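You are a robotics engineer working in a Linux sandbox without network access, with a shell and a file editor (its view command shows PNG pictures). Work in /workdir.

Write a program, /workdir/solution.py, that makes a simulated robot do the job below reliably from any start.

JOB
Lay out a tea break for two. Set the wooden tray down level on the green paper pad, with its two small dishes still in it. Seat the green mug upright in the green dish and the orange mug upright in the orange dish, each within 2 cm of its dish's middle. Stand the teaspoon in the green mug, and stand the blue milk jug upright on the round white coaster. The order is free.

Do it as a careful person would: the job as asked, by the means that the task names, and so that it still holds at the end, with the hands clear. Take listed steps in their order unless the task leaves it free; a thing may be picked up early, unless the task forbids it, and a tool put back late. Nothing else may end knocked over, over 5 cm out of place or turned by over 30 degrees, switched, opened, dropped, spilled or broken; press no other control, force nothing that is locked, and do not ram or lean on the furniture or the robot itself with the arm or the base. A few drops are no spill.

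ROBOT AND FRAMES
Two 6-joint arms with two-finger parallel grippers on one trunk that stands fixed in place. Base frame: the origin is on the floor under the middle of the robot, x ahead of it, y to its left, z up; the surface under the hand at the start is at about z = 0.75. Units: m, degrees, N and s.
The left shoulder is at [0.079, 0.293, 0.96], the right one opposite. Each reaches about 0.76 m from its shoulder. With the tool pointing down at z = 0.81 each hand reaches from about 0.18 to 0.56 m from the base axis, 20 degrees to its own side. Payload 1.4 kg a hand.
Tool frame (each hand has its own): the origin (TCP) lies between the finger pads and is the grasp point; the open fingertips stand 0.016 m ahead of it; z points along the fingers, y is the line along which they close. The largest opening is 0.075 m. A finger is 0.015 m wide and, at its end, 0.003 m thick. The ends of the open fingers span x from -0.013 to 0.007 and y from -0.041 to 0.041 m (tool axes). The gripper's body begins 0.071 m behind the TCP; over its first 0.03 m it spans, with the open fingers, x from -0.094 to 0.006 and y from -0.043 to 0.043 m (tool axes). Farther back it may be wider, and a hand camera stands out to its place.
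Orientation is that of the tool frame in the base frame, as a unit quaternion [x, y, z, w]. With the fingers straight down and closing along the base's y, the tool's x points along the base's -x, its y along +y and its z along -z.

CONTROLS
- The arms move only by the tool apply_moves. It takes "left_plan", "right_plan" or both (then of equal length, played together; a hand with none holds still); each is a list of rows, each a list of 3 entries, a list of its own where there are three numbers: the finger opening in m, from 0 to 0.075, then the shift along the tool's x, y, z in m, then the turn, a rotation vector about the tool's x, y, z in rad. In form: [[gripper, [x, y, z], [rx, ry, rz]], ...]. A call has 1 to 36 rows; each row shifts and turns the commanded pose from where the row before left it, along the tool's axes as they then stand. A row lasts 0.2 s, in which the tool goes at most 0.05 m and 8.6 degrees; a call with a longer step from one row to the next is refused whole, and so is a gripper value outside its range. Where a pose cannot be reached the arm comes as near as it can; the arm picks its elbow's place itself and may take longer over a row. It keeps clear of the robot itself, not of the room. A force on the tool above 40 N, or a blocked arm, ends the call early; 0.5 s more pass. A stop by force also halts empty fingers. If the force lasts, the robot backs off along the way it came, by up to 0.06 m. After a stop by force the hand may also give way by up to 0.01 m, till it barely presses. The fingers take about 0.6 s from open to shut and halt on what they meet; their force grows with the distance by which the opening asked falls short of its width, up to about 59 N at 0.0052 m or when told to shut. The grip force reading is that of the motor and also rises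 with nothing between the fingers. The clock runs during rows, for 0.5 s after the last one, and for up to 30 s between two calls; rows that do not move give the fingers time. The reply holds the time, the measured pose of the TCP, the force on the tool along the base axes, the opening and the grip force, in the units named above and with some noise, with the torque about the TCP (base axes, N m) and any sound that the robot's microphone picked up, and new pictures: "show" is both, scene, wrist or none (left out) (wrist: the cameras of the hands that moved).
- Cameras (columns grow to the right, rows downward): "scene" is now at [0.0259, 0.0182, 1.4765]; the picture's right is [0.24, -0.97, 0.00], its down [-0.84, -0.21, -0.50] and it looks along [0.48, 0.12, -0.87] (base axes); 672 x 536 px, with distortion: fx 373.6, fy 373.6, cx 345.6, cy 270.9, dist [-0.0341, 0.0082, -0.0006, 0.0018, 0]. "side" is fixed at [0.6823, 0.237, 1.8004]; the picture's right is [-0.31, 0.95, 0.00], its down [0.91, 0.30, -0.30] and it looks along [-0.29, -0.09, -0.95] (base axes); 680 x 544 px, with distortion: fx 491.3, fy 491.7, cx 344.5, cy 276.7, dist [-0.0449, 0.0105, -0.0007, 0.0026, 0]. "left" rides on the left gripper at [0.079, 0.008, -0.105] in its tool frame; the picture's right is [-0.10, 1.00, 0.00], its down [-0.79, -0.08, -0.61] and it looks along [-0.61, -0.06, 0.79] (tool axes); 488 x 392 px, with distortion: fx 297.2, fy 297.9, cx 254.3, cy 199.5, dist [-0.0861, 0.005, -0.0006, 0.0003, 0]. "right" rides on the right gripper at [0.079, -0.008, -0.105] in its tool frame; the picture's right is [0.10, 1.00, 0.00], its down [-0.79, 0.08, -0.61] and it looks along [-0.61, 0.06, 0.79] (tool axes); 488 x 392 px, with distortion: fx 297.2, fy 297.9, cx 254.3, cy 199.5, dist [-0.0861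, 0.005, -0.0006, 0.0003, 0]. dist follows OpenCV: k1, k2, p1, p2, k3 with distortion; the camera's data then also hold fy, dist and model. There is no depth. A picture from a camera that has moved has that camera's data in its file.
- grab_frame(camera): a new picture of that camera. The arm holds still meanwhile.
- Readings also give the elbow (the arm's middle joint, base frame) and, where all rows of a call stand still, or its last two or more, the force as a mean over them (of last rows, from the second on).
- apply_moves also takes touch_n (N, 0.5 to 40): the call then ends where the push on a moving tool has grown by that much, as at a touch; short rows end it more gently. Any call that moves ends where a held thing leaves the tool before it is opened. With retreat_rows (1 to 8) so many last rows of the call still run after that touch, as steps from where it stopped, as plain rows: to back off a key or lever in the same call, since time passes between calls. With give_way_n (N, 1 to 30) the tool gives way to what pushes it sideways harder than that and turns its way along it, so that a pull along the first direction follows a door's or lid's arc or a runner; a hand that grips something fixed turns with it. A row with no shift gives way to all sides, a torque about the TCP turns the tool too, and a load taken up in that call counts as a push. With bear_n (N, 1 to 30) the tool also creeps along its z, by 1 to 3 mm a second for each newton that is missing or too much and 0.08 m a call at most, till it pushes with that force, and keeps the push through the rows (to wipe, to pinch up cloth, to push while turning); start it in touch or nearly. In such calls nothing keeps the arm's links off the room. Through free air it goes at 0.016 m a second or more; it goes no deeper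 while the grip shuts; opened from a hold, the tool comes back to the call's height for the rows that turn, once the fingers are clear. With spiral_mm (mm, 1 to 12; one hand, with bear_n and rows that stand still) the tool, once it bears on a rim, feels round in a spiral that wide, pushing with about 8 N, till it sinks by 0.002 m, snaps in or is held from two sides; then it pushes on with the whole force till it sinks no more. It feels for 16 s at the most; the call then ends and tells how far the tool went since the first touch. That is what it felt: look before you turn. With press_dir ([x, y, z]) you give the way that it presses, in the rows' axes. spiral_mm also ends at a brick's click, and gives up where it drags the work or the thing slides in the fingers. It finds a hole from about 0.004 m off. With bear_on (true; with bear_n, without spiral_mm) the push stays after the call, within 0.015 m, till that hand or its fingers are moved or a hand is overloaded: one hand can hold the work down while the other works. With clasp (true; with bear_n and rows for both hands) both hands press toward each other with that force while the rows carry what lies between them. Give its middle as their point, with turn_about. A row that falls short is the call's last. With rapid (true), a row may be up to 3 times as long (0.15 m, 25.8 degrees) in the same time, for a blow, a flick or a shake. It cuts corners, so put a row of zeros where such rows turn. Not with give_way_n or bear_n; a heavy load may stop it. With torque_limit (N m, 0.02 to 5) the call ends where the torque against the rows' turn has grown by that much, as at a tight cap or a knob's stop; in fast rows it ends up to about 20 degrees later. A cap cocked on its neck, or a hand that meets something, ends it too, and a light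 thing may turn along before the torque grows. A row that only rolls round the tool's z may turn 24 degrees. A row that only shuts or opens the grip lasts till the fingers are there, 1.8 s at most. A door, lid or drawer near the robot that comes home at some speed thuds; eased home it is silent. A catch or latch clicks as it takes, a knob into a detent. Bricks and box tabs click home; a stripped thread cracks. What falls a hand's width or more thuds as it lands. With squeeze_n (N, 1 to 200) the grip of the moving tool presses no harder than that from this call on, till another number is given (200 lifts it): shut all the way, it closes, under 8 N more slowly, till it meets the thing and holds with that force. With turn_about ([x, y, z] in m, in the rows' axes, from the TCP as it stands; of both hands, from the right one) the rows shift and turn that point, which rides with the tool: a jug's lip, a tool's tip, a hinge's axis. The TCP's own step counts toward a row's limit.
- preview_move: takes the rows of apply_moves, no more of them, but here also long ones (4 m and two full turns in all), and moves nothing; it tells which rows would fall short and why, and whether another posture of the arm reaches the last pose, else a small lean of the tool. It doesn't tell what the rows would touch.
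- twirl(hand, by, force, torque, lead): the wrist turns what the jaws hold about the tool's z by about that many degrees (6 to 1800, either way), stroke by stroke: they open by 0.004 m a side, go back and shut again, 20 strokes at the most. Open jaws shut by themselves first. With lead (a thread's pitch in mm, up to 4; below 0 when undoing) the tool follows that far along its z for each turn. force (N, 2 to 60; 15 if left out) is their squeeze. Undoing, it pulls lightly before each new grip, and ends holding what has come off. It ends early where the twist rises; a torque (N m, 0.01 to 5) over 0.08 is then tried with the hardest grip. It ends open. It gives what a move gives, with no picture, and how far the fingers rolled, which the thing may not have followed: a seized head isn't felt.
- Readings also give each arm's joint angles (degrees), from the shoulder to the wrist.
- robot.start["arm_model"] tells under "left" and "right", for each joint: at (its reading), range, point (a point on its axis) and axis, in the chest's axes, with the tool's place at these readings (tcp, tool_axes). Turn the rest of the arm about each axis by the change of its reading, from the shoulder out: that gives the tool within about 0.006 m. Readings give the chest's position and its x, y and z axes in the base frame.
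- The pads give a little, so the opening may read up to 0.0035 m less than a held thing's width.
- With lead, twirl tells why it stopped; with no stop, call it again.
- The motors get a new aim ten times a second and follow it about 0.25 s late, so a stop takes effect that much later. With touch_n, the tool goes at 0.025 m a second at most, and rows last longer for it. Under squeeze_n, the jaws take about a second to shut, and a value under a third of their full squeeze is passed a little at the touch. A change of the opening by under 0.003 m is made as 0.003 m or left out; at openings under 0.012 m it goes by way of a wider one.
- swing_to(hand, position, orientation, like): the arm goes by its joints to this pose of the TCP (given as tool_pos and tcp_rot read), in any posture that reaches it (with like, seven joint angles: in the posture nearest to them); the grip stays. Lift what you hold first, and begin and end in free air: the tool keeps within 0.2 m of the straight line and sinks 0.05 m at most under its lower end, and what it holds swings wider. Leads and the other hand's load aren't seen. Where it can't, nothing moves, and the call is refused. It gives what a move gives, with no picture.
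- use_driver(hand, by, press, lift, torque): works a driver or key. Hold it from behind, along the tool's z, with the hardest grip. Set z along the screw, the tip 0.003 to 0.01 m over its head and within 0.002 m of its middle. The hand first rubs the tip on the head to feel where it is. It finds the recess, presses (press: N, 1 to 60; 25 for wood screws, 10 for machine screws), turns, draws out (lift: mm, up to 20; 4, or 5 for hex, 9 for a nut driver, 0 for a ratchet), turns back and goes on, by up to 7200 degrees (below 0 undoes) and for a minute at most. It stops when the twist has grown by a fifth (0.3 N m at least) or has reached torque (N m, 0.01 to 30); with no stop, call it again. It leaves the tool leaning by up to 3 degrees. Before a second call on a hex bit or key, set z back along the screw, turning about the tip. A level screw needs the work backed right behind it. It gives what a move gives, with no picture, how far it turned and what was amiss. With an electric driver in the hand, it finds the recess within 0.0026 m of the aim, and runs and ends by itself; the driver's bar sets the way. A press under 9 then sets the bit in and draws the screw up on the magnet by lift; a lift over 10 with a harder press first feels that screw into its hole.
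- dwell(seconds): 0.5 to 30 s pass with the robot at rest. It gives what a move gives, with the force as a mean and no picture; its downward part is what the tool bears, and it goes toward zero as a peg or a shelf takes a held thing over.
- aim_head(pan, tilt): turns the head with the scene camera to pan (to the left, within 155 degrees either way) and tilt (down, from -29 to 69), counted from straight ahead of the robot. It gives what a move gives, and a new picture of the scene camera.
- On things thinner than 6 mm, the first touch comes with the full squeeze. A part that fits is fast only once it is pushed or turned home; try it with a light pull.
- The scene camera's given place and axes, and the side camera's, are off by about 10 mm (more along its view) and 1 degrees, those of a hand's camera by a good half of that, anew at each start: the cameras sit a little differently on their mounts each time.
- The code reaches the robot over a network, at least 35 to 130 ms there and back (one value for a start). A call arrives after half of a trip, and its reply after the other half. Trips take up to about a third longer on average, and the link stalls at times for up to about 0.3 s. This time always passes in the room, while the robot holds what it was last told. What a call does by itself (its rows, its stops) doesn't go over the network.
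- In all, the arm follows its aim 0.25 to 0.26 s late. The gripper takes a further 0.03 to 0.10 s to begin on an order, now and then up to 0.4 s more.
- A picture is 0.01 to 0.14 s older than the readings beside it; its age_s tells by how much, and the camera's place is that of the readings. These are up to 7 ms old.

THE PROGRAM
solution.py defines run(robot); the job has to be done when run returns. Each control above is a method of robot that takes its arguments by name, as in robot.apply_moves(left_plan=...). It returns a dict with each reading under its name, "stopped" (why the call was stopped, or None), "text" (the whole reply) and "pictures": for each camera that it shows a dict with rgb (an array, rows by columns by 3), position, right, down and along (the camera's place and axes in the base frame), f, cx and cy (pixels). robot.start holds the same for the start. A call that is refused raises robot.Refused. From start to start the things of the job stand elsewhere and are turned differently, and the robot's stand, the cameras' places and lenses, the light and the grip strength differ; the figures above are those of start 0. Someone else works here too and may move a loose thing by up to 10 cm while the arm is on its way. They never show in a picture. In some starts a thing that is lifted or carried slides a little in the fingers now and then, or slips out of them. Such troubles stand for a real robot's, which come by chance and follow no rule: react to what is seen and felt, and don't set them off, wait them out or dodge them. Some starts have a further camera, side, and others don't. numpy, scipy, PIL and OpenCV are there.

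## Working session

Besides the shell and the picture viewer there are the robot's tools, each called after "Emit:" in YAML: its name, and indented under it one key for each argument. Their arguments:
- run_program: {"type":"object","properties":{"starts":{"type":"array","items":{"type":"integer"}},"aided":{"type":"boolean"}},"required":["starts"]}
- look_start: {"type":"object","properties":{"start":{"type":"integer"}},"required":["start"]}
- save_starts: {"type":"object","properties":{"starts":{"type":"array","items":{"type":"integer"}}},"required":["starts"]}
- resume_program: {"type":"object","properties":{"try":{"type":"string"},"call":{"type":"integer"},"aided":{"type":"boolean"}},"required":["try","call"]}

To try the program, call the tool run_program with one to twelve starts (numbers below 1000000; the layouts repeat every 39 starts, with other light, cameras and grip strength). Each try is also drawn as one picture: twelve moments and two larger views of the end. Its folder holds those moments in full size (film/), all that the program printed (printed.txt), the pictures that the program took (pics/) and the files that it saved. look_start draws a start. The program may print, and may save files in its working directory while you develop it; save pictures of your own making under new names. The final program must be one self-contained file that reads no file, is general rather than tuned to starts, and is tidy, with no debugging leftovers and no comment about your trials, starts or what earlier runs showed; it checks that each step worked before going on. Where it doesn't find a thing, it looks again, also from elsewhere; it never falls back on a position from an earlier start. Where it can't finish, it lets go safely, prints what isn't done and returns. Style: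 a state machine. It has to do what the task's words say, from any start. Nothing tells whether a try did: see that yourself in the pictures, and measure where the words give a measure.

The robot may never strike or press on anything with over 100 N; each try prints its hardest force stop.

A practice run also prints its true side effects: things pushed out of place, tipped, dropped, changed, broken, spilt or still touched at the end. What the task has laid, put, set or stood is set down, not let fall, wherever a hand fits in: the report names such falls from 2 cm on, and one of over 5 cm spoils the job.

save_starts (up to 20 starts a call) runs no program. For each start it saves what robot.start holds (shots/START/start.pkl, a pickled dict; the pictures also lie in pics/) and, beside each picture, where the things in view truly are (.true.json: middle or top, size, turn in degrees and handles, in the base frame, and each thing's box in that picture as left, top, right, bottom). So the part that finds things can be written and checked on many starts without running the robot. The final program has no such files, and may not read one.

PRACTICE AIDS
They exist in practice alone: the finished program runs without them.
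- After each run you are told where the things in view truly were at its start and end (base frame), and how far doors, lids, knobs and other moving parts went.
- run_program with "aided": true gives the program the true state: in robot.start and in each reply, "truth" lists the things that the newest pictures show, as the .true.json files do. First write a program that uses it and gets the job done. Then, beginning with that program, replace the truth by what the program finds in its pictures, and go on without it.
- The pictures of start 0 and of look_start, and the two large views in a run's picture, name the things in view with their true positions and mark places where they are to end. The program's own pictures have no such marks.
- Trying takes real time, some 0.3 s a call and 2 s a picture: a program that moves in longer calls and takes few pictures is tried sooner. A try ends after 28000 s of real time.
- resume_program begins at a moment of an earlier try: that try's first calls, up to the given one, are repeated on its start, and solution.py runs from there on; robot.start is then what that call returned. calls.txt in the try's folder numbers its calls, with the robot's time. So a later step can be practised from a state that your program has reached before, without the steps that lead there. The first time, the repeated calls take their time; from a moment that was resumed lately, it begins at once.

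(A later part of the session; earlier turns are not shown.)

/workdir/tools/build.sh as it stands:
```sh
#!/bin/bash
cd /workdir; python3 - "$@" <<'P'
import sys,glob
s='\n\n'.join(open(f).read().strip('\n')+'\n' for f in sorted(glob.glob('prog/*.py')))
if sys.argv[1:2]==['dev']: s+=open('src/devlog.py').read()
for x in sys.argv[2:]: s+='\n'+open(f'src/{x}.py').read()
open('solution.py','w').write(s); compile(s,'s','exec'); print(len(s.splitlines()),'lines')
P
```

```bash
cd /workdir && cat prog/a_geometry.py prog/b_things.py
```

```text
"""Lays out a tea break for two.

The program has four layers: geometry, a picture of the scene that is kept up to date from the
cameras (Scene), a planner that picks grasps and paths in it (Planner), and a state machine that
moves one thing at a time and checks each step (TeaBreak).

Poses are 4 x 4 matrices, mostly in batches. Lengths are in metres, angles in degrees.
"""
from collections import Counter
from copy import deepcopy
from dataclasses import dataclass, replace
from itertools import accumulate

import cv2
import numpy as np
from scipy.spatial import cKDTree
from scipy.spatial.transform import Rotation

SIDES = ("left", "right")
TABLE = 0.75
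OPEN = 0.075


# ---------------------------------------------------------------- geometry

def shift(x=0.0, y=0.0, z=0.0):
    offset = np.stack(np.broadcast_arrays(x, y, z), -1)
    pose = np.tile(np.eye(4), offset.shape[:-1] + (1, 1))
    pose[..., :3, 3] = offset
    return pose


def turn(axis, angle):
    i, j = {"x": (1, 2), "y": (2, 0), "z": (0, 1)}[axis]
    pose = np.tile(np.eye(4), np.shape(angle) + (1, 1))
    pose[..., i, i] = pose[..., j, j] = np.cos(np.radians(angle))
    pose[..., j, i] = np.sin(np.radians(angle))
    pose[..., i, j] = -pose[..., j, i]
    return pose


def pointing(heading, tilt=0.0, lean=0.0):
    """A tool that points down, tilted towards a heading and leant along its closing line."""
    return turn("z", heading) @ turn("y", 180 - tilt) @ turn("x", lean)


def frame(position, axes):
    pose = shift(*position)
    pose[:3, :3] = axes
    return pose


def nudge(step):
    """The pose for a shift and a rotation vector (radians)."""
    return frame(step[:3], cv2.Rodrigues(np.array(step[3:], float))[0])


def step_between(start, end):
    local = np.linalg.inv(start) @ end
    return np.r_[local[:3, 3], Rotation.from_matrix(local[:3, :3]).as_rotvec()]


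def transform(pose, points):
    return np.asarray(points) @ np.swapaxes(pose[..., :3, :3], -1, -2) + pose[..., None, :3, 3]


def distance(a, b):
    return np.linalg.norm(a[..., :3, 3] - b[..., :3, 3], axis=-1)


def tilt_of(pose):
    return np.degrees(np.arccos(np.clip(pose[..., 2, 2], -1, 1)))


def yaw_of(pose):
    return np.degrees(np.arctan2(pose[..., 1, 0], pose[..., 0, 0]))


def levelled(pose, height):
    return shift(pose[0, 3], pose[1, 3], height) @ turn("z", yaw_of(pose))


def wrap(angle):
    return (angle + 180) % 360 - 180


def ramp(value, zero, one):
    return np.clip((value - zero) / (one - zero), 0, 1)


def grid(*axes):
    return [values.ravel() for values in np.meshgrid(*axes, indexing="ij")]


# ---------------------------------------------------------------- the arms

ARM_BASE = {"left": (0.06, 0.3, 0.96), "right": (0.06, -0.3, 0.96)}
SHOULDER, UPPER_ARM, FOREARM, WRIST = 0.02, 0.264, (-0.06, 0.0, 0.245), 0.074
FORE, CROOK = np.linalg.norm(FOREARM), np.arctan2(-FOREARM[0], FOREARM[2])
HAND = (0.044, 0.0, 0.1663)
JOINT_MIN = np.array([-140.0, -86.0, 19.0, -87.0, -87.0, -117.0])
JOINT_MAX = np.array([140.0, 116.0, 172.0, 87.0, 87.0, 117.0])


def link_poses(side, joints):
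    """The pose of each of the six joints, then that of the tool."""
    offsets = (ARM_BASE[side], (SHOULDER, 0, 0), (0, 0, UPPER_ARM), FOREARM, (0, 0, WRIST), (0, 0, 0))
    poses = [np.eye(4)]
    for offset, axis, angle in zip(offsets, "zyyyxz", np.moveaxis(joints, -1, 0)):
        poses.append(poses[-1] @ shift(*offset) @ turn(axis, angle))
    return poses[1:] + [poses[-1] @ shift(*HAND)]


def tool_pose(side, joints):
    return link_poses(side, joints)[-1]


def stretch_at(elbow):
    """The distance from shoulder to wrist."""
    return np.sqrt(UPPER_ARM ** 2 + FORE ** 2 + 2 * UPPER_ARM * FORE * np.cos(np.radians(elbow) - CROOK))


def joints_for(side, tool):
    """Joint angles for a tool pose. Out of reach the elbow is past its limit by a degree for each millimetre."""
    wrist = tool[..., :3, 3] - tool[..., :3, :3] @ np.array(HAND) - ARM_BASE[side]
    swing = np.arctan2(wrist[..., 1], wrist[..., 0])
    local = turn("z", -np.degrees(swing)) @ tool
    yaw = -np.arcsin(np.clip(local[..., 1, 2], -1, 1))
    pitch = np.arctan2(local[..., 0, 2], local[..., 2, 2]) % (2 * np.pi)
    roll = np.arctan2(local[..., 1, 0], local[..., 1, 1])
    out = np.hypot(wrist[..., 0], wrist[..., 1]) - SHOULDER - WRIST * np.sin(pitch)
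    up = wrist[..., 2] - WRIST * np.cos(pitch)
    stretch = np.minimum(np.hypot(out, up), stretch_at(JOINT_MIN[2]))
    bend = np.arccos(np.clip((stretch ** 2 - UPPER_ARM ** 2 - FORE ** 2) / (2 * UPPER_ARM * FORE), -1, 1))
    shoulder = np.arctan2(out, up) - np.arctan2(FORE * np.sin(bend), UPPER_ARM + FORE * np.cos(bend))
    elbow = bend + CROOK
    beyond = np.radians(1000 * (np.hypot(out, up) - stretch))
    return np.degrees(np.stack([swing, shoulder, elbow - beyond, pitch - shoulder - elbow, yaw, roll], -1))


def joint_room(joints):
    """Degrees left in the tightest joint, or millimetres of reach if that is less; below zero a pose cannot be reached."""
    reach = 1000 * (stretch_at(JOINT_MIN[2]) - stretch_at(np.maximum(joints[..., 2], JOINT_MIN[2])))
    return np.minimum(np.minimum(joints - JOINT_MIN, JOINT_MAX - joints).min(-1), reach)


def within_limits(joints):
    return np.clip(joints, JOINT_MIN, JOINT_MAX)


def jacobian(side, joints):
    """The step of the tool, along its own axes, for each radian of each joint."""
    *links, tool = link_poses(side, joints)
    columns = []
    for link, axis in zip(links, (2, 1, 1, 1, 0, 2)):
        local = np.linalg.inv(tool) @ link
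        columns.append(np.r_[np.cross(local[:3, 3], local[:3, axis]), local[:3, axis]])
    return np.transpose(columns)


# Balls (x, y, z, radius) that cover the hand, in the tool frame, and the links, by their index.
PALM_BALLS = np.array([(x, y, -0.083, 0.013) for x in (-0.082, -0.056, -0.03, -0.005) for y in (-0.031, 0, 0.031)]
                      + [(-0.044, 0, -0.12, 0.034), (-0.044, 0, -0.166, 0.038),
                         (0.02, 0, -0.12, 0.008), (0.052, 0, -0.118, 0.008), (0.085, 0, -0.113, 0.016)])
FINGER_BALLS = np.array([(0.003, 0.001, 0.014, 0.002), (-0.006, 0.001, 0.014, 0.002), (0.001, 0.003, -0.005, 0.004),
                         (-0.017, 0.003, -0.005, 0.004), (-0.002, 0.007, -0.028, 0.008), (-0.03, 0.007, -0.028, 0.008),
                         (-0.006, 0.012, -0.055, 0.012), (-0.045, 0.012, -0.055, 0.012),
                         (-0.006, 0.013, -0.078, 0.013), (-0.078, 0.013, -0.078, 0.013)])
LINK_BALLS = {2: np.array([(0, 0, 0, 0.05)] + [(-0.06, 0, z, 0.04) for z in (0.06, 0.12, 0.18, 0.245)]),
              3: np.array([(-0.07, 0, 0.074, 0.044), (-0.05, 0, 0.02, 0.035)])}


def finger_balls(gap):
    one = FINGER_BALLS + (0, gap / 2, 0, 0)
    return np.vstack([one, one * (1, -1, 1, 1)])


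# ---------------------------------------------------------------- the things

def ring(radius, z, count=40):
    angles = np.arange(count) * 2 * np.pi / count
    return np.c_[radius * np.cos(angles), radius * np.sin(angles), np.full(count, z)]


def lathe(*profile, count=40):
    return np.vstack([ring(radius, z, count) for radius, z in profile])


def oblong(half_x, half_y, z, count=12):
    corners = np.array([(-1, -1), (1, -1), (1, 1), (-1, 1), (-1, -1)]) * (half_x, half_y)
    flat = np.vstack([np.linspace(a, b, count, endpoint=False) for a, b in zip(corners, corners[1:])])
    return np.c_[flat, np.full(len(flat), z)]


def tube(sections):
    """Convex pieces that join each cross-section to the next."""
    return [np.vstack(pair) for pair in zip(sections, sections[1:])]


def handle_sections(x, z, reach, rise, thick, wide):
    around = np.arange(8) * np.pi / 4
    return np.array([np.c_[x + (reach + thick * np.cos(around)) * np.cos(angle), wide * np.sin(around),
                           z + (rise + thick * np.cos(around)) * np.sin(angle)]
                     for angle in np.radians(np.linspace(-105, 110, 9))])


@dataclass
class Probe:
    """Points of a thing at which a picture must show a paint."""
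    paint: str
    points: np.ndarray
    beside: tuple = ()          # sets of points just off the thing, each of which must look different
    facing: np.ndarray = None   # for each point, the side from which it can be seen
    against: str = "table"      # the paint that is expected beside it


@dataclass
class Shape:
    """A kind of thing. Its origin is at its foot; a handle points along x, the spoon's stem against it."""
    parts: list    # (paint, convex pieces), in the order in which they cover each other
    probes: list
    solids: list   # rounded blocks to keep clear of: x, half length, half width, rounding, bottom, top
    level: int     # things of a higher level stand on those of a lower one
    yaws: range    # the turns at which the probes are tried
    weight: float = 0.0
    findable: float = 0.4   # the share of it that must be in sight for it to be found anew


MUG_HEIGHT, MUG_RADIUS, MUG_FLOOR = 0.095, 0.039, 0.008
PAD_HEIGHT, COASTER_HEIGHT, TRAY_FLOOR, DISH_SEAT = 0.007, 0.005, 0.005, 0.0175
TRAY_HALF, PAD_HALF = np.array([0.085, 0.1]), np.array([0.106, 0.1405])
SPOON_TIP, SPOON_END = 0.022, -0.118
SPOON_UPRIGHT = turn("y", 90) @ shift(-SPOON_TIP, 0, -0.009)   # standing on its tip
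ROUND = range(1)


def mug_shape(paint):
    grip = handle_sections(0.0448, 0.057, 0.027, 0.0285, 0.0045, 0.007)
    wall, mouth = lathe((0.034, 0.015), (0.036, 0.045), (0.038, 0.08), count=20), lathe((0.031, 0.095), (0.02, 0.095), count=12)
    return Shape([(paint, [lathe((0.0328, 0), (0.0373, 0.005), (0.0395, 0.0965))] + tube(grip)), ("mouth", [ring(0.038, 0.0965)])],
                 [Probe(paint, wall, facing=wall * (1, 1, 0)), Probe("mouth", mouth, facing=mouth * (0, 0, 1))],
                 [(0, 0, 0, MUG_RADIUS, 0, MUG_HEIGHT), (0.055, 0.015, 0, 0.007, 0.025, 0.09)], 3, ROUND, 3.2)


def jug_shape():
    grip = handle_sections(0.04, 0.065, 0.032, 0.027, 0.004, 0.006)
    spout = [(-0.038, y, 0.1005) for y in (-0.003, 0.003)]
    body = [lathe((0.0247, 0), (0.0325, 0.02), (0.0371, 0.038), (0.0345, 0.055), (0.0297, 0.074)),
            lathe((0.0297, 0.074), (0.028, 0.085)), np.vstack([lathe((0.028, 0.085), (0.0303, 0.1005)), spout])]
    return Shape([("blue", body + tube(grip))],
                 [Probe("blue", lathe((0.019, 0.008), (0.031, 0.038), (0.024, 0.097), count=16))],
                 [(0, 0, 0, 0.037, 0, 0.062), (0, 0, 0, 0.03, 0.062, 0.1), (-0.03, 0.004, 0, 0.005, 0.085, 0.1),
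                  (0.05, 0.02, 0, 0.006, 0.034, 0.096)], 3, ROUND, 3.0)


def spoon_shape():
    bowl = np.vstack([ring(1, 0.0105) * (SPOON_TIP, 0.0145, 1), ring(1, 0.002) * (0.011, 0.007, 1)])
    x, half, z = np.transpose([(SPOON_END, 0.004, 0.002), (-0.098, 0.0048, 0.008), (-0.073, 0.0035, 0.012),
                               (-0.043, 0.002, 0.013), (-0.021, 0.002, 0.0105)])
    stem = tube([np.array([(x[i], y, z[i] + dz) for y in (-half[i], half[i]) for dz in (-0.001, 0.001)]) for i in range(len(x))])
    along = np.linspace(SPOON_END + 0.006, -0.03, 20)
    spine = np.c_[along, 0 * along, np.interp(along, x, z)]
    return Shape([("steel", [bowl] + stem)],
                 [Probe("steel", ring(0.008, 0.01, 14), [ring(radius, 0.01, 14) for radius in (-0.03, 0.03)]),
                  Probe("steel", spine, [spine + (0, y, 0) for y in (-0.013, 0.013)])],
                 [(-0.056, 0.056, 0, 0.006, 0, 0.014), (0, 0.007, 0, 0.015, 0, 0.012)], 1, range(0, 360, 2), 0.3, 0.55)


def tray_shape():
    out = np.sign(oblong(1, 1, 0)) * (abs(oblong(1, 1, 0)) == 1)
    foot, top = oblong(*TRAY_HALF, 0), oblong(*TRAY_HALF, 0.03)
    return Shape([("wood", [np.vstack([oblong(0.083, 0.099, z) for z in (0, 0.029)])]), ("shade", [oblong(0.079, 0.094, 0.029)])],
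                 [Probe("wood", foot - 0.005 * out + (0, 0, 0.003), [foot + 0.008 * out], out + (0, 0, 0.2)),
                  Probe("wood", top - 0.006 * out - (0, 0, 0.002), [top + 0.007 * out], (0, 0, 0.2) - out)],
                 [(0, *TRAY_HALF, 0, 0, 0.03)], 1, range(-90, 90, 5), 4.2)


def dish_shape(paint):
    return Shape([(paint, [ring(0.045, 0.0185)])], [Probe(paint, ring(0.035, 0.015), [ring(0.054, 0.018)], against="shade")],
                 [(0, 0, 0, 0.036, 0, 0.011), (0, 0, 0, 0.045, 0.011, 0.018)], 2, ROUND)


SHAPES = {
    "jug": jug_shape(),
    "green mug": mug_shape("green"),
    "orange mug": mug_shape("orange"),
    "green dish": dish_shape("mint"),
    "orange dish": dish_shape("peach"),
    "tray": tray_shape(),
    "pad": Shape([("paper", [oblong(*PAD_HALF + 0.001, PAD_HEIGHT)])],
                 [Probe("paper", ring(0.098, PAD_HEIGHT, 24)),
                  Probe("paper", oblong(*PAD_HALF - 0.011, PAD_HEIGHT), [oblong(*PAD_HALF + 0.011, PAD_HEIGHT)])],
                 [(0, *PAD_HALF, 0, 0, PAD_HEIGHT)], 0, range(-90, 90, 4)),
    "coaster": Shape([("white", [ring(0.047, COASTER_HEIGHT)])],
                     [Probe("white", ring(0.04, COASTER_HEIGHT), [ring(0.056, COASTER_HEIGHT)])],
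                     [(0, 0, 0, 0.047, 0, COASTER_HEIGHT)], 0, ROUND),
    "spoon": spoon_shape(),
}
DISHES = {"green mug": "green dish", "orange mug": "orange dish"}
SUPPORTS = {"tray": "pad", **DISHES, "jug": "coaster", "spoon": "green mug"}   # in the order of the work
VESSELS = ("jug", *DISHES)
PLATE_HALF, PLATE_TOP = (0.15, 0.45), 0.89   # the plate on which the arms stand


def with_contents(name):
    return (name, *DISHES.values()) if name == "tray" else (name,)


def skin_balls(name):
    """Points spread over the outside of a thing, as balls without a radius."""
    points = np.vstack([piece for _, pieces in SHAPES[name].parts for piece in pieces])
    chosen = [points[0]]
    while len(chosen) < 30:
        chosen.append(points[np.linalg.norm(points[:, None] - chosen, axis=2).min(1).argmax()])
    return np.c_[chosen, np.zeros(len(chosen))]


SKINS = {name: skin_balls(name) for name in SHAPES}


def finger_pieces(gap):
    sections = [np.array([(x, y, z) for x in (0.0054, back) for y in (0, thick)]) + (0, gap / 2 + 0.0004, 0)
                for z, back, thick in ((0.016, -0.008, 0.003), (-0.009, -0.024, 0.0067), (-0.03, -0.038, 0.0156),
                                       (-0.05, -0.052, 0.0243), (-0.071, -0.066, 0.0233))]
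    return [piece * (1, side, 1) for piece in tube(sections) for side in (1, -1)]


def palm_pieces(gap):
    return [np.vstack([oblong(half_x, half_y, z) + (x, y, 0) for z in (-0.1, front)])
            for x, y, half_x, half_y, front in ((-0.029, 0, 0.041, gap / 2 + 0.03, -0.065), (-0.046, 0.005, 0.044, 0.065, -0.068))]


def arm_pieces(side, joints, gap):
    """Convex pieces that amply cover an arm as seen from afar."""
    links = link_poses(side, joints)
    corners = np.transpose(grid(*[(-1, 1)] * 3))
    foot, upper_arm = (np.array([(0, 0, z, 0.05) for z in ends]) for ends in ((-0.05, 0), (0, UPPER_ARM)))
    groups = [(links[0], foot), (links[1], upper_arm), (links[2], LINK_BALLS[2]), (links[3], LINK_BALLS[3])]
    groups += [(links[-1], balls) for balls in (PALM_BALLS[:-3], PALM_BALLS[-3:], *np.split(finger_balls(gap), 2))]
    return [transform(pose, (balls[:, None, :3] + corners * (0.012 + 0.7 * balls[:, None, 3:])).reshape(-1, 3))
            for pose, balls in groups]
```

```bash
cd /workdir && cat src/devlog.py && cat tools/bo.sh tools/nt.sh && tools/build.sh dev && ls runs | tail -20
```

```text
# ---- development harness
import pickle,traceback,copy,time,sys
LOG=[]; JOB=[]; NOTES=open('notes.txt','w'); TRUTH=[[]]; NOW=[0]; PREV={}
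def say(*a): print(*a,file=NOTES,flush=True)
def true_poses(T,prev):
    out={}
    for keys,nm,off,dy in ((('green mug','orange mug'),'mug',.0187,0),(('green dish','orange dish'),'dish',0,90),(('jug',),'jug',.0185,0),(('pad',),'pad',0,0),(('tray',),'tray',0,90),(('coaster',),'coaster',0,0),(('spoon',),'teaspoon',-.048,0)):
        for t in T:
            if nm in t['name']:
                P=shift(*t['centre'][:2],t['foot_top_z'][0])@turn('z',t['yaw']+dy)@shift(-off)
                if nm=='teaspoon':
                    if t['centre'][1]>.8: continue
                    CEN[0]=np.array(t['centre'])
                ks=[k for k in keys if k in prev]
                if ks: out[min(ks,key=lambda k:distance(prev[k],P))]=(P,t.get('tilt',0))
    return out
class Spy:
    def __init__(s,r): s._r=r; s.start=r.start; s.Refused=r.Refused; LOG.append(dict(call='start',reply=r.start))
    def __getattr__(s,name):
        def f(**k):
            try: r=getattr(s._r,name)(**k)
            except s.Refused as e: say('   REFUSED',e); raise
            LOG.append(dict(call=name,args=k,reply={a:b for a,b in r.items() if a!='pictures'}))
            NOW[0]=r.get('t',NOW[0])
            if r.get('truth'): TRUTH[0]=r['truth']
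            if r.get('stopped'): say('   STOPPED',len(LOG)-1,r['stopped'][:70])
            for key in r:
                if 'out of reach' in key: say('   ',len(LOG)-1,key,str(r[key])[:80])
            return r
        return f
LOOKS=[]; OFF=[np.zeros(3)]; CEN=[0]; WAS=[None]
_obs=Scene.observe
def observe(s,picture,camera,wanted=()):
    before=copy.deepcopy(s.__dict__); wanted=list(wanted); t0=time.time(); shown=_obs(s,picture,camera,wanted)
    pic=dict(picture); pic['rgb']=cv2.imencode('.png',picture['rgb'])[1]
    LOOKS.append(dict(call=len(LOG)-1,before=before,after=copy.deepcopy(s.__dict__),picture=pic,camera=camera,wanted=wanted,truth=TRUTH[0]))
    W=true_poses(TRUTH[0],{k:s.pose(k) for k in s.known()}); job=JOB[0]; out=[]
    focus=[job.plan.name,SUPPORTS[job.plan.name]] if job.plan else []
    E=[(s.pose(k)-P)[:3,3]*(1,1,0) for k,(P,_) in W.items() if k not in s.missing and k!='spoon']; med=np.median(E,0) if len(E)>2 else OFF[0]; OFF[0]=med
    for k,(P,tilt) in W.items():
        T=s.pose(k); e=((T-P)[:3,3]-med)*1000;
        if k=='spoon': e=((T@shift(-.048,0,.007))[:3,3]-CEN[0]-med)*1000
        pass; dy=wrap(yaw_of(T)-yaw_of(P))
        if k in('tray','pad'): dy=(dy+90)%180-90
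        if 'dish' in k or k=='coaster': dy=0
        if k in focus[:1] or k in focus and s.held(focus[0]) or (np.abs(e).max()>15 or abs(dy)>15) and not (k=="spoon" and s.spoon_in_mug()): out.append('%s%s(%d %d %d y%d t%d/%d)'%(k[:1]+k.split()[-1][:1] if ' ' in k else k[:2],'' if k in shown else '?',*np.round(e),round(dy),round(tilt_of(T)),round(tilt)))
    say('  L%d%s'%(len(LOOKS)-1,camera[:2]),*out,'MISSING %s'%sorted(s.missing) if s.missing!=WAS[0] else ''); WAS[0]=set(s.missing)
    return shown
Scene.observe=observe
def wrapstate(n):
    f=getattr(TeaBreak,n)
    def g(s):
        x=''
        if s.plan and n not in('survey','choose','search','finish'):
            a=s.arm; x='%s%s %s %s gap%.1f'%(s.plan.name,'' if s.plan.final else '*',a.side[0],np.round(a.pose[:3,3]*1000).astype(int),a.gap*1000)
            if n=='approach': x+=' cost%.1f tilt%d'%(s.plan.cost,180-tilt_of(s.grasp_pose()))
            if n in('grasp','lift','back_off'): x+=' off%s'%np.round(step_between(s.grasp_pose(),a.pose)*[1e3,1e3,1e3,57,57,57]).astype(int)
            if n=='let_go': x+=' off%s'%np.round((s.scene.pose(s.plan.name)-s.plan.goal)[:3,3]*1000).astype(int)
        if n!='choose': say('%s c%d t%d'%(n,len(LOG)-1,NOW[0]),x)
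        return f(s)
    setattr(TeaBreak,n,g)
for n in 'begin survey choose search approach grasp lift carry set_down let_go back_off recover finish'.split(): wrapstate(n)
_init=TeaBreak.__init__
def init(s,r): _init(s,r); JOB.append(s)
TeaBreak.__init__=init
_run=run
def run(robot):
    try: _run(Spy(robot))
    except Exception: traceback.print_exc(file=sys.stdout)
    finally:
        pickle.dump(LOG,open('log.pkl','wb')); pickle.dump(LOOKS,open('looks.pkl','wb'))
        if JOB: print('tries',dict(JOB[0].tries),'stops',JOB[0].stops,'t',NOW[0])
#!/bin/bash
# the looks before each back_off / recover / search / staged move
for r in "$@"; do echo "== $r"; awk '/^  L/{n++; l=$0; next} /^(back_off|recover|search)|STOPPED|REFUSED/{print prev " >>" l " >> " $0; l=""} /^[a-z]/{prev=$1}' /workdir/runs/$r/notes.txt | sed 's/  */ /g; s/\[ /[/g; s/ t0\/0//g; s/ y0//g' | cut -c1-${W:-230} | head -${N:-14}; done
#!/bin/bash
# nt.sh RUN [pattern-to-start] [states]
awk -v p="${2:-begin}" '$0~p{on=1} on' /workdir/runs/$1/notes.txt | awk '/^  L/{printf "%s", $0; next} /^(survey|carry|set_down)/{printf " |%s",substr($1,1,3); next} {printf "\n%s",$0}' | sed 's/  */ /g; s/\[ /[/g; s/ t0\/0//g; s/ y0//g' | sed -n "2,$((${3:-20}+1))p" | cut -c1-${4:-420}; echo
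1637 lines
009_start2
009_start21
010_start12
010_start15
010_start16
010_start21
010_start38
011_start15
011_start21
011_start3
011_start4
011_start5
011_start6
012_start21
013_start11
013_start15
013_start17
013_start7
013_start8
013_start9
```

Emit:
run_program:
  starts: [11,18,19,20,22,23,24,25]
  aided: true

```text
start 11: the program ran to its end; ended at 370 s after 190 calls; force stops 0; side effects: none; picture: runs/014_start11/film.png
truly, at the start (base frame, m): finished work tray middle [0.55, 0.292, 0.765], turned -90.0 degrees; paper pad middle [0.323, 0.302, 0.753], turned -90.0 degrees; mug middle [0.2, 0.562, 0.797], turned -90.0 degrees; clay trinket dish middle [0.535, 0.336, 0.764], turned -90.0 degrees; mug middle [0.262, 0.125, 0.797], turned -90.0 degrees; clay trinket dish middle [0.565, 0.248, 0.764], turned -90.0 degrees; teaspoon middle [0.619, 0.014, 0.757], turned -154.0 degrees; milk jug middle [0.462, 0.552, 0.8], turned 124.0 degrees; coaster blank middle [0.663, 0.456, 0.752], turned 5.0 degrees
truly, at the end (base frame, m): finished work tray middle [0.325, 0.303, 0.772], turned -90.0 degrees; paper pad middle [0.323, 0.302, 0.753], turned -90.0 degrees; mug middle [0.317, 0.36, 0.827], turned 76.0 degrees; clay trinket dish middle [0.311, 0.347, 0.771], turned -90.0 degrees; mug middle [0.348, 0.249, 0.827], turned -63.0 degrees; clay trinket dish middle [0.341, 0.259, 0.771], turned -90.0 degrees; teaspoon middle [0.323, 0.36, 0.85], turned -116.0 degrees; milk jug middle [0.655, 0.46, 0.805], turned 175.0 degrees; coaster blank middle [0.663, 0.456, 0.752], turned 5.0 degrees
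tries {'tray': 2, 'green mug': 1, 'orange mug': 2, 'jug': 1, 'spoon': 3} stops 0 t 369.9

start 18: the program ran to its end; ended at 270 s after 141 calls; force stops 0; side effects: none; picture: runs/014_start18/film.png
truly, at the start (base frame, m): finished work tray middle [0.65, 0.007, 0.765], turned -90.0 degrees; paper pad middle [0.402, -0.049, 0.753], turned 93.0 degrees; mug middle [0.433, 0.267, 0.797], turned -90.0 degrees; clay trinket dish middle [0.635, 0.051, 0.764], turned -90.0 degrees; mug middle [0.447, -0.381, 0.797], turned -90.0 degrees; clay trinket dish middle [0.665, -0.037, 0.764], turned -90.0 degrees; teaspoon middle [0.617, -0.373, 0.757], turned 14.0 degrees; milk jug middle [0.559, 0.281, 0.8], turned 125.0 degrees; coaster blank middle [0.704, 0.192, 0.752], turned -65.0 degrees
truly, at the end (base frame, m): finished work tray middle [0.399, -0.049, 0.772], turned -87.0 degrees; paper pad middle [0.402, -0.049, 0.753], turned 93.0 degrees; mug middle [0.365, -0.008, 0.827], turned -174.0 degrees; clay trinket dish middle [0.381, -0.007, 0.771], turned -87.0 degrees; mug middle [0.431, -0.099, 0.827], turned -21.0 degrees; clay trinket dish middle [0.416, -0.092, 0.771], turned -87.0 degrees; teaspoon middle [0.405, -0.022, 0.854], turned 146.0 degrees; milk jug middle [0.69, 0.187, 0.805], turned -165.0 degrees; coaster blank middle [0.704, 0.192, 0.752], turned -65.0 degrees
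tries {'tray': 1, 'green mug': 1, 'orange mug': 1, 'jug': 2, 'spoon': 1} stops 1 t 270.5

start 19: the program ran to its end; ended at 283 s after 150 calls; force stops 0; side effects: none; picture: runs/014_start19/film.png
truly, at the start (base frame, m): finished work tray middle [0.65, 0.011, 0.765], turned -90.0 degrees; paper pad middle [0.389, -0.007, 0.753], turned -4.0 degrees; mug middle [0.446, 0.266, 0.797], turned -90.0 degrees; clay trinket dish middle [0.635, 0.055, 0.764], turned -90.0 degrees; mug middle [0.548, -0.304, 0.797], turned -90.0 degrees; clay trinket dish middle [0.665, -0.033, 0.764], turned -90.0 degrees; teaspoon middle [0.606, -0.133, 0.757], turned -174.0 degrees; milk jug middle [0.58, 0.257, 0.8], turned -168.0 degrees; coaster blank middle [0.714, 0.4, 0.752], turned -8.0 degrees
truly, at the end (base frame, m): finished work tray middle [0.389, -0.002, 0.772], turned -94.0 degrees; paper pad middle [0.389, -0.007, 0.753], turned -4.0 degrees; mug middle [0.359, 0.047, 0.827], turned 173.0 degrees; clay trinket dish middle [0.377, 0.043, 0.771], turned -94.0 degrees; mug middle [0.416, -0.053, 0.827], turned -26.0 degrees; clay trinket dish middle [0.401, -0.046, 0.771], turned -94.0 degrees; teaspoon middle [0.393, 0.057, 0.85], turned -137.0 degrees; milk jug middle [0.694, 0.396, 0.805], turned -162.0 degrees; coaster blank middle [0.714, 0.4, 0.752], turned -8.0 degrees
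tries {'tray': 1, 'green mug': 1, 'orange mug': 1, 'jug': 1, 'spoon': 2} stops 0 t 283.4

start 20: the program ran to its end; ended at 250 s after 126 calls; force stops 0; side effects: none; picture: runs/014_start20/film.png
truly, at the start (base frame, m): finished work tray middle [0.55, -0.103, 0.765], turned -90.0 degrees; paper pad middle [0.3, -0.144, 0.753], turned -10.0 degrees; mug middle [0.427, 0.084, 0.797], turned -90.0 degrees; clay trinket dish middle [0.535, -0.059, 0.764], turned -90.0 degrees; mug middle [0.241, -0.425, 0.797], turned -90.0 degrees; clay trinket dish middle [0.565, -0.147, 0.764], turned -90.0 degrees; teaspoon middle [0.413, -0.44, 0.757], turned -115.0 degrees; milk jug middle [0.346, 0.307, 0.8], turned 71.0 degrees; coaster blank middle [0.698, 0.182, 0.752], turned 36.0 degrees
truly, at the end (base frame, m): finished work tray middle [0.308, -0.146, 0.772], turned -100.0 degrees; paper pad middle [0.3, -0.144, 0.753], turned -10.0 degrees; mug middle [0.285, -0.103, 0.827], turned -173.0 degrees; clay trinket dish middle [0.299, -0.1, 0.771], turned -100.0 degrees; mug middle [0.306, -0.2, 0.827], turned -142.0 degrees; clay trinket dish middle [0.314, -0.192, 0.771], turned -99.0 degrees; teaspoon middle [0.304, -0.082, 0.849], turned -89.0 degrees; milk jug middle [0.728, 0.187, 0.805], turned 5.0 degrees; coaster blank middle [0.698, 0.182, 0.752], turned 36.0 degrees
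tries {'tray': 1, 'green mug': 1, 'orange mug': 1, 'jug': 1, 'spoon': 1} stops 0 t 250.2

start 22: the program ran to its end; ended at 406 s after 215 calls; force stops 1, the hardest at 40 N; side effects: none; picture: runs/014_start22/film.png
truly, at the start (base frame, m): finished work tray middle [0.65, 0.074, 0.765], turned -90.0 degrees; paper pad middle [0.405, 0.074, 0.753], turned -170.0 degrees; mug middle [0.416, 0.445, 0.797], turned -90.0 degrees; clay trinket dish middle [0.635, 0.118, 0.764], turned -90.0 degrees; mug middle [0.396, -0.302, 0.797], turned -90.0 degrees; clay trinket dish middle [0.665, 0.03, 0.764], turned -90.0 degrees; teaspoon middle [0.556, -0.299, 0.757], turned -174.0 degrees; milk jug middle [0.554, 0.37, 0.8], turned 82.0 degrees; coaster blank middle [0.688, 0.281, 0.752], turned 10.0 degrees
truly, at the end (base frame, m): finished work tray middle [0.406, 0.077, 0.772], turned -79.0 degrees; paper pad middle [0.405, 0.074, 0.753], turned -169.0 degrees; mug middle [0.372, 0.12, 0.827], turned 173.0 degrees; clay trinket dish middle [0.383, 0.117, 0.771], turned -79.0 degrees; mug middle [0.44, 0.027, 0.827], turned -35.0 degrees; clay trinket dish middle [0.428, 0.036, 0.771], turned -80.0 degrees; teaspoon middle [0.397, 0.14, 0.851], turned -97.0 degrees; milk jug middle [0.705, 0.286, 0.805], turned 16.0 degrees; coaster blank middle [0.688, 0.281, 0.752], turned 10.0 degrees
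tries {'tray': 2, 'green mug': 1, 'orange mug': 2, 'jug': 1, 'spoon': 3} stops 1 t 405.6

start 23: the program ran to its end; ended at 300 s after 160 calls; force stops 0; side effects: none; picture: runs/014_start23/film.png
truly, at the start (base frame, m): finished work tray middle [0.65, -0.104, 0.765], turned -90.0 degrees; paper pad middle [0.394, -0.072, 0.753], turned -3.0 degrees; mug middle [0.433, 0.209, 0.797], turned -90.0 degrees; clay trinket dish middle [0.635, -0.06, 0.764], turned -90.0 degrees; mug middle [0.431, -0.457, 0.797], turned -90.0 degrees; clay trinket dish middle [0.665, -0.148, 0.764], turned -90.0 degrees; teaspoon middle [0.644, -0.4, 0.757], turned 164.0 degrees; milk jug middle [0.54, 0.154, 0.8], turned -75.0 degrees; coaster blank middle [0.706, 0.081, 0.752], turned -127.0 degrees
truly, at the end (base frame, m): finished work tray middle [0.397, -0.07, 0.772], turned -92.0 degrees; paper pad middle [0.394, -0.072, 0.753], turned -3.0 degrees; mug middle [0.374, -0.014, 0.827], turned 125.0 degrees; clay trinket dish middle [0.383, -0.025, 0.771], turned -92.0 degrees; mug middle [0.425, -0.121, 0.827], turned -22.0 degrees; clay trinket dish middle [0.41, -0.113, 0.771], turned -92.0 degrees; teaspoon middle [0.406, -0.029, 0.851], turned 178.0 degrees; milk jug middle [0.727, 0.069, 0.805], turned -38.0 degrees; coaster blank middle [0.706, 0.081, 0.752], turned -127.0 degrees
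tries {'tray': 1, 'green mug': 2, 'orange mug': 1, 'jug': 1, 'spoon': 2} stops 0 t 300.0

start 24: the program ran to its end; ended at 247 s after 131 calls; force stops 0; side effects: none; picture: runs/014_start24/film.png
truly, at the start (base frame, m): finished work tray middle [0.6, -0.198, 0.765], turned -90.0 degrees; paper pad middle [0.36, -0.185, 0.753], turned -166.0 degrees; mug middle [0.257, 0.132, 0.797], turned -90.0 degrees; clay trinket dish middle [0.585, -0.154, 0.764], turned -90.0 degrees; mug middle [0.328, -0.538, 0.797], turned -90.0 degrees; clay trinket dish middle [0.615, -0.242, 0.764], turned -90.0 degrees; teaspoon middle [0.385, -0.408, 0.757], turned 23.0 degrees; milk jug middle [0.413, 0.07, 0.8], turned -94.0 degrees; coaster blank middle [0.652, -0.011, 0.752], turned -47.0 degrees
truly, at the end (base frame, m): finished work tray middle [0.36, -0.185, 0.772], turned -76.0 degrees; paper pad middle [0.36, -0.185, 0.753], turned -166.0 degrees; mug middle [0.32, -0.147, 0.827], turned -174.0 degrees; clay trinket dish middle [0.335, -0.145, 0.771], turned -77.0 degrees; mug middle [0.399, -0.228, 0.827], turned -13.0 degrees; clay trinket dish middle [0.384, -0.224, 0.771], turned -76.0 degrees; teaspoon middle [0.358, -0.156, 0.852], turned 160.0 degrees; milk jug middle [0.672, -0.031, 0.805], turned -49.0 degrees; coaster blank middle [0.652, -0.011, 0.752], turned -47.0 degrees
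tries {'tray': 1, 'green mug': 1, 'orange mug': 1, 'jug': 1, 'spoon': 1} stops 0 t 246.7

start 25: the program ran to its end; ended at 243 s after 123 calls; force stops 0; side effects: none; picture: runs/014_start25/film.png
truly, at the start (base frame, m): finished work tray middle [0.55, -0.062, 0.765], turned -90.0 degrees; paper pad middle [0.323, -0.052, 0.753], turned -90.0 degrees; mug middle [0.312, 0.151, 0.797], turned -90.0 degrees; clay trinket dish middle [0.535, -0.018, 0.764], turned -90.0 degrees; mug middle [0.347, -0.274, 0.797], turned -90.0 degrees; clay trinket dish middle [0.565, -0.106, 0.764], turned -90.0 degrees; teaspoon middle [0.522, -0.208, 0.757], turned 9.0 degrees; milk jug middle [0.523, 0.276, 0.8], turned 93.0 degrees; coaster blank middle [0.732, 0.158, 0.752], turned -127.0 degrees
truly, at the end (base frame, m): finished work tray middle [0.337, -0.052, 0.772], turned -90.0 degrees; paper pad middle [0.323, -0.052, 0.753], turned -90.0 degrees; mug middle [0.327, 0.005, 0.827], turned 55.0 degrees; clay trinket dish middle [0.322, -0.009, 0.771], turned -90.0 degrees; mug middle [0.359, -0.109, 0.827], turned -61.0 degrees; clay trinket dish middle [0.351, -0.096, 0.771], turned -90.0 degrees; teaspoon middle [0.333, -0.017, 0.849], turned 165.0 degrees; milk jug middle [0.743, 0.169, 0.805], turned 18.0 degrees; coaster blank middle [0.732, 0.158, 0.752], turned -127.0 degrees; bead spoon middle [0.51, 0.748, 0.757], turned 2.0 degrees
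tries {'tray': 1, 'green mug': 1, 'orange mug': 1, 'jug': 1, 'spoon': 1} stops 0 t 243.0
```

```bash
cd /workdir && ls runs/014_start22 && cat runs/014_start22/printed.txt && W=260 tools/bo.sh 014_start11 014_start18 014_start19 014_start20 014_start22 014_start23 014_start24 014_start25
```

```text
calls.txt
film
film.png
log.pkl
looks.pkl
notes.txt
pics
printed.txt
solution.py
tries {'tray': 2, 'green mug': 1, 'orange mug': 2, 'jug': 1, 'spoon': 3} stops 1 t 405.6
== 014_start11
survey >> L1sc MISSING ['green mug'] >> search c4 t11 
survey >> L58sc sp(-2 9 0 t0/13) MISSING ['orange dish'] >> search c136 t266 
grasp >> L69le sp?(0 7 -1 y1 t1/13) MISSING ['spoon'] >> back_off c156 t303 spoon l [517 103 768] gap33.4 off[-3 6 -1 -1 0 1]
== 014_start18
carry >> L35le ju(5 -3 2 t2/1) co(1 -7 0) >> STOPPED 84 stopped in row 8 (left hand): the held thing left the tool; the comman
carry >> >> recover c84 t162 jug l [681 194 884] gap0.0
recover >> >> back_off c84 t162 jug l [681 194 884] gap0.0 off[-32 0 -36 0 -4 0]
== 014_start19
== 014_start20
== 014_start22
grasp >> L5le tr(0 0 0 y1) >> STOPPED 13 stopped in row 2 (left hand): the force on the tool passed its limit a
grasp >> >> recover c13 t33 tray l [535 113 782] gap30.5
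recover >> >> back_off c13 t33 tray l [535 113 782] gap30.5 off[19 -29 -11 6 2 -2]
approach >> L62ri gm?(-1 -1 2 y15) sp?(39 -93 -1 y-23 t0/18) MISSING ['spoon'] >> back_off c149 t281 spoon r [589 -287 802] gap33.8 off[2 -2 -37 0 0 0]
== 014_start23
approach >> L14le gm(-8 -2 0 y1) >> back_off c33 t70 green mug l [400 238 872] gap40.0 off[57 -74 -51 -1 0 -3]
== 014_start24
== 014_start25
```

View /workdir/runs/014_start22/film.png

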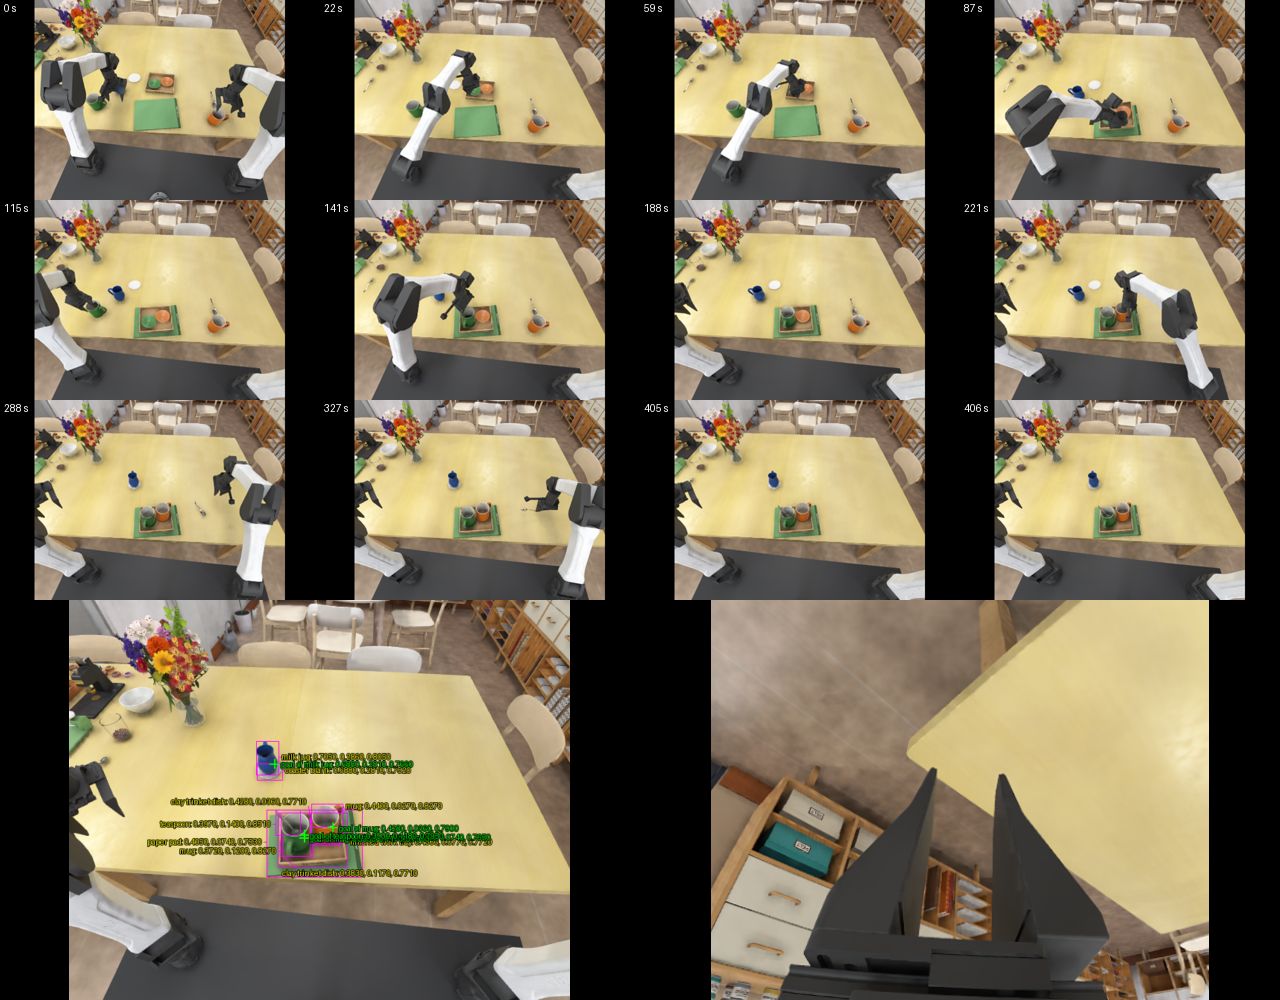

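```bash
cd /workdir && sed -n 1,30p runs/014_start22/notes.txt | cut -c1-200; cat tools/calls.py; python3 tools/calls.py 014_start22 8 14 2>&1 | cut -c1-300
```

```text
begin c0 t0 
  L0sc MISSING ['green mug', 'jug']
survey c1 t0 
  L1sc MISSING []
approach c4 t11 tray l [ 249  520 1019] gap75.0 cost1.7 tilt19
  L2le tr(0 0 0 y0 t0/0) 
  L3le tr(0 0 0 y1 t0/0) 
  L4le tr(0 0 0 y1 t0/0) 
  L5le tr(0 0 0 y1 t0/0) 
grasp c12 t32 tray l [542 112 792] gap30.7 off[ 14 -22 -21   4   2  -2]
   STOPPED 13 stopped in row 2 (left hand): the force on the tool passed its limit a
recover c13 t33 tray l [535 113 782] gap30.5
back_off c13 t33 tray l [535 113 782] gap30.5 off[ 19 -29 -11   6   2  -2]
survey c16 t39 
  L6sc tr(0 0 0 y1 t0/0) 
approach c18 t46 tray l [ 247  522 1013] gap30.7 cost2.6 tilt29
  L7le tr(2 0 0 y0 t0/0) 
  L8le tr(2 0 0 y0 t0/0) 
  L9le tr(3 0 0 y0 t0/0) 
  L10le tr(3 -1 0 y0 t0/0) 
grasp c26 t60 tray l [567 100 809] gap30.7 off[ -1   1 -37   0   0   0]
  L11le tr(2 -1 0 y2 t0/0) 
  L12le tr(2 -1 0 y1 t0/0) 
  L13le tr(3 0 0 y0 t0/0) 
lift c33 t71 tray l [565  80 781] gap5.5 off[0 0 0 0 0 0]
  L14le pa(2 0 0 y2 t0/0) tr(2 0 6 y1 t1/0) 
carry c38 t80 tray l [568  78 820] gap5.5
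  L15sc pa(1 0 0 y1 t0/0) tr?(1 -2 8 y1 t2/3) 
  L16le pa?(2 0 0 y1 t0/0) tr(-1 -3 9 y1 t2/3) 
  L17le pa?(2 0 0 y1 t0/0) tr(-1 -3 6 y1 t2/2) 
from dev import *
S=load('a')
LOG=pickle.load(open(f'runs/{sys.argv[1]}/log.pkl','rb')); key=sys.argv[4] if sys.argv[4:] else 'zzz'
np.set_printoptions(precision=1)
for i in range(int(sys.argv[2]),int(sys.argv[3])+1):
    e=LOG[i]; r=e['reply']; a=e.get('args',{}); side='left' if 'left_plan' in a else 'right'
    c=['%s y%d t%d z%d'%((np.array(t['centre'][:2])*1000).astype(int),t['yaw'],t['tilt'],t['foot_top_z'][0]*1000) for t in r.get('truth',[]) if any(k in t['name'] for k in key.split(','))]
    if e['call']=='apply_moves': print(i,side[0],len(a[side+'_plan']),r['t'],(np.array(r[side+'_tool_pos'])*1000).astype(int),'g%.1f'%(r[side+'_finger_gap']*1000),np.round(np.delete(r[side+'_joint angles'],2)).astype(int),'F',np.round(r[side+'_wrist_force']).astype(int),*c)
    else: print(i,e['call'],*a.values(),*c)
8 grab_frame left
9 l 8 29.2 [570  82 824] g30.7 [ 21  73  24  73  70 -73] F [ 8 -3 -2]
10 grab_frame left
11 l 8 32.0 [558  86 798] g30.7 [ 21  76  25  73  70 -72] F [-32  12  -4]
12 grab_frame left
13 l 10 33.4 [551  87 786] g30.5 [ 21  77  23  75  70 -72] F [ 9 -5  0]
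14 l 4 34.8 [552  87 784] g30.7 [ 21  77  24  74  70 -72] F [ 9 -4 -2]
```

```bash
cd /workdir && tools/nt.sh 014_start18 "^approach.*jug" 14 330; tools/nt.sh 014_start11 "^approach.*spoon" 30 300
```

```text
approach c74 t142 jug l [250 521 1018] gap26.7 cost0.3 tilt50 L32le ju(5 -3 0 y-1) L33le ju(5 -3 0 y-1) 
grasp c78 t150 jug l [550 273 860] gap75.0 off[-5 -1 -39 0 0 0] L34le ju(5 -3 0 y-1) 
lift c81 t156 jug l [569 254 832] gap61.2 off[0 0 0 0 0 0] L35le ju(5 -3 2 t2/1) co(1 -7 0) |car
 STOPPED 84 stopped in row 8 (left hand): the held thing left the tool; the comman
recover c84 t162 jug l [681 194 884] gap0.0
back_off c84 t162 jug l [681 194 884] gap0.0 off[-32 0 -36 0 -4 0] |sur L36sc ju(3 -4 0) 
approach c89 t173 jug l [248 518 1018] gap74.5 cost0.9 tilt49 L37le ju(5 -4 0 y-2) L38le ju(5 -4 0 y-2) 
grasp c93 t183 jug l [616 241 859] gap74.5 off[-4 -4 -38 0 0 -1] L39le ju(6 -4 0 y-3) 
lift c96 t188 jug l [633 221 831] gap62.0 off[0 0 0 0 0 0] L40le ju(4 -1 1 y-3 t3/1) co(2 -7 0) |car L41sc ju(5 -8 2 y-3 t1/2) co(3 -7 0) L42le ju(3 -8 1 y-4 t1/2) co?(3 -7 0) L43le ju(3 -8 2 y-4 t1/2) co?(4 -7 0) |set L44le ju(4 -6 3 y-3 t0/3) co?(4 -6 0) L45le ju(3 -6 3 y-3 t0/3) co?(4 -6 0) 
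let_go c108 t203 jug l [702 178 836] gap62.0 off[2 -1 0] L46le ju(1 -7 0 y-2) |sur L47sc ju(1 -7 0 y-2) 
approach c114 t215 spoon r [249 -521 1020] gap26.7 cost0.8 tilt30 L48ri sp(-9 -4 -1 y-1) L49ri sp(-8 -5 -1 y-1) 
grasp c118 t222 spoon r [531 -404 802] gap33.8 off[-2 0 -41 0 0 0] L50ri sp(-8 -5 -1) 
lift c122 t231 spoon r [555 -400 766] gap8.3 off[1 0 0 0 -5 0] L51ri gm?(0 -2 1 y-3 t2/0) sp?(-3 -3 -2 y-1 t4/0) |car L52sc gm?(0 -2 1 y-3 t2/0) sp?(-2 2 0 y-55 t90/92) L53ri gm?(0 -1 1 y-3 t2/0) sp?(0 3 -3 y-84 t90/92) L54ri gm?(0 -2 1 y-3 t2/0) sp?(0 2 -2 y-73 t90/93) |set L55ri gm(0 -2 2 y-3 t2/0) sp?(-1 2 -3 y77 t90/92) L56r
let_go c135 t255 spoon r [373 -13 922] gap8.3 off[2 1 0] L57ri sp?(-20 17 6 y143 t91/76) MISSING ['spoon'] |sur L58sc sp(-20 17 6 y144 t91/76) MISSING []

approach c111 t217 spoon* r [254 -522 1019] gap75.0 cost2.3 tilt39 L49ri sp(0 3 0) L50ri sp(0 3 0) 
grasp c115 t226 spoon* r [592 6 801] gap34.4 off[-6 -1 -41 0 0 0] L51ri sp(0 3 0) 
lift c119 t235 spoon* r [616 17 768] gap5.5 off[0 0 0 0 0 0] L52ri gm?(1 -2 1 y1 t2/0) sp?(3 3 4 y3 t1/14) |car L53sc gm(1 -2 1 y1 t2/0) sp?(-5 10 1 y3 t0/15) L54ri gm?(1 -2 1 y1 t2/0) sp?(-5 10 2 y2 t2/15) |set L55ri gm?(2 -2 1 y1 t2/0) sp?(-4 10 3 y2 t0/14) L56ri gm?(2 -2 1 y1 t2/0) sp?(-4 12 2 y2
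let_go c130 t252 spoon* r [505 45 769] gap5.5 off[5 6 1] L57ri sp(-2 9 0 t0/13) |sur L58sc sp(-2 9 0 t0/13) MISSING ['orange dish']
search c136 t266 L59si sp(0 9 -1 t0/13) L60le sp?(0 9 -1 t0/13) L61sc sp(-1 9 -1 t0/13) L62ri sp(-1 9 -1 y1 t1/13) L63sc sp(-1 8 -1 y1 t1/13) L64le sp?(-1 8 -1 y1 t1/13) L65sc sp(-1 7 -1 y1 t1/13) MISSING []
approach c148 t290 spoon l [251 518 1017] gap75.0 cost0.8 tilt30 L66le sp(-1 7 -1 y1 t1/13) L67le sp(0 7 -1 y1 t1/13) 
grasp c152 t299 spoon l [513 125 801] gap33.4 off[-1 1 -40 0 0 0] L68le sp(0 7 -1 y1 t1/13) L69le sp?(0 7 -1 y1 t1/13) MISSING ['spoon']
back_off c156 t303 spoon l [517 103 768] gap33.4 off[-3 6 -1 -1 0 1] |sur L70sc sp(-2 4 0 y2 t0/13) MISSING []
approach c161 t317 spoon l [249 519 1021] gap33.4 cost1.4 tilt20 L71le sp(-1 4 0 y2 t0/13) L72le sp(-1 5 0 y2 t0/13) 
grasp c165 t326 spoon l [510 113 807] gap33.4 off[1 -1 -41 0 0 0] L73le sp(-1 5 0 y3 t0/13) 
lift c169 t334 spoon l [509 101 768] gap7.8 off[-1 0 0 0 5 0] L74le gm?(1 -2 2 y1 t2/0) sp?(-2 7 -2 y1 t4/14) |car L75sc gm(2 -3 2 y1 t2/0) sp?(2 5 8 y41 t90/86) L76le gm?(2 -3 2 y1 t2/0) sp?(2 4 8 y37 t89/86) L77le gm?(2 -3 2 y1 t2/0) sp?(2 4 9 y-72 t90/87) |set L78le gm(1 -2 1 y1 t1/0) sp?(1 4 10 
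let_go c184 t358 spoon l [308 332 920] gap7.8 off[0 -1 0] L81le sp?(-12 -22 9 y79 t90/66) MISSING ['spoon'] |sur L82sc sp(-11 -20 9 y81 t90/66) MISSING []
finish c190 t369 
```

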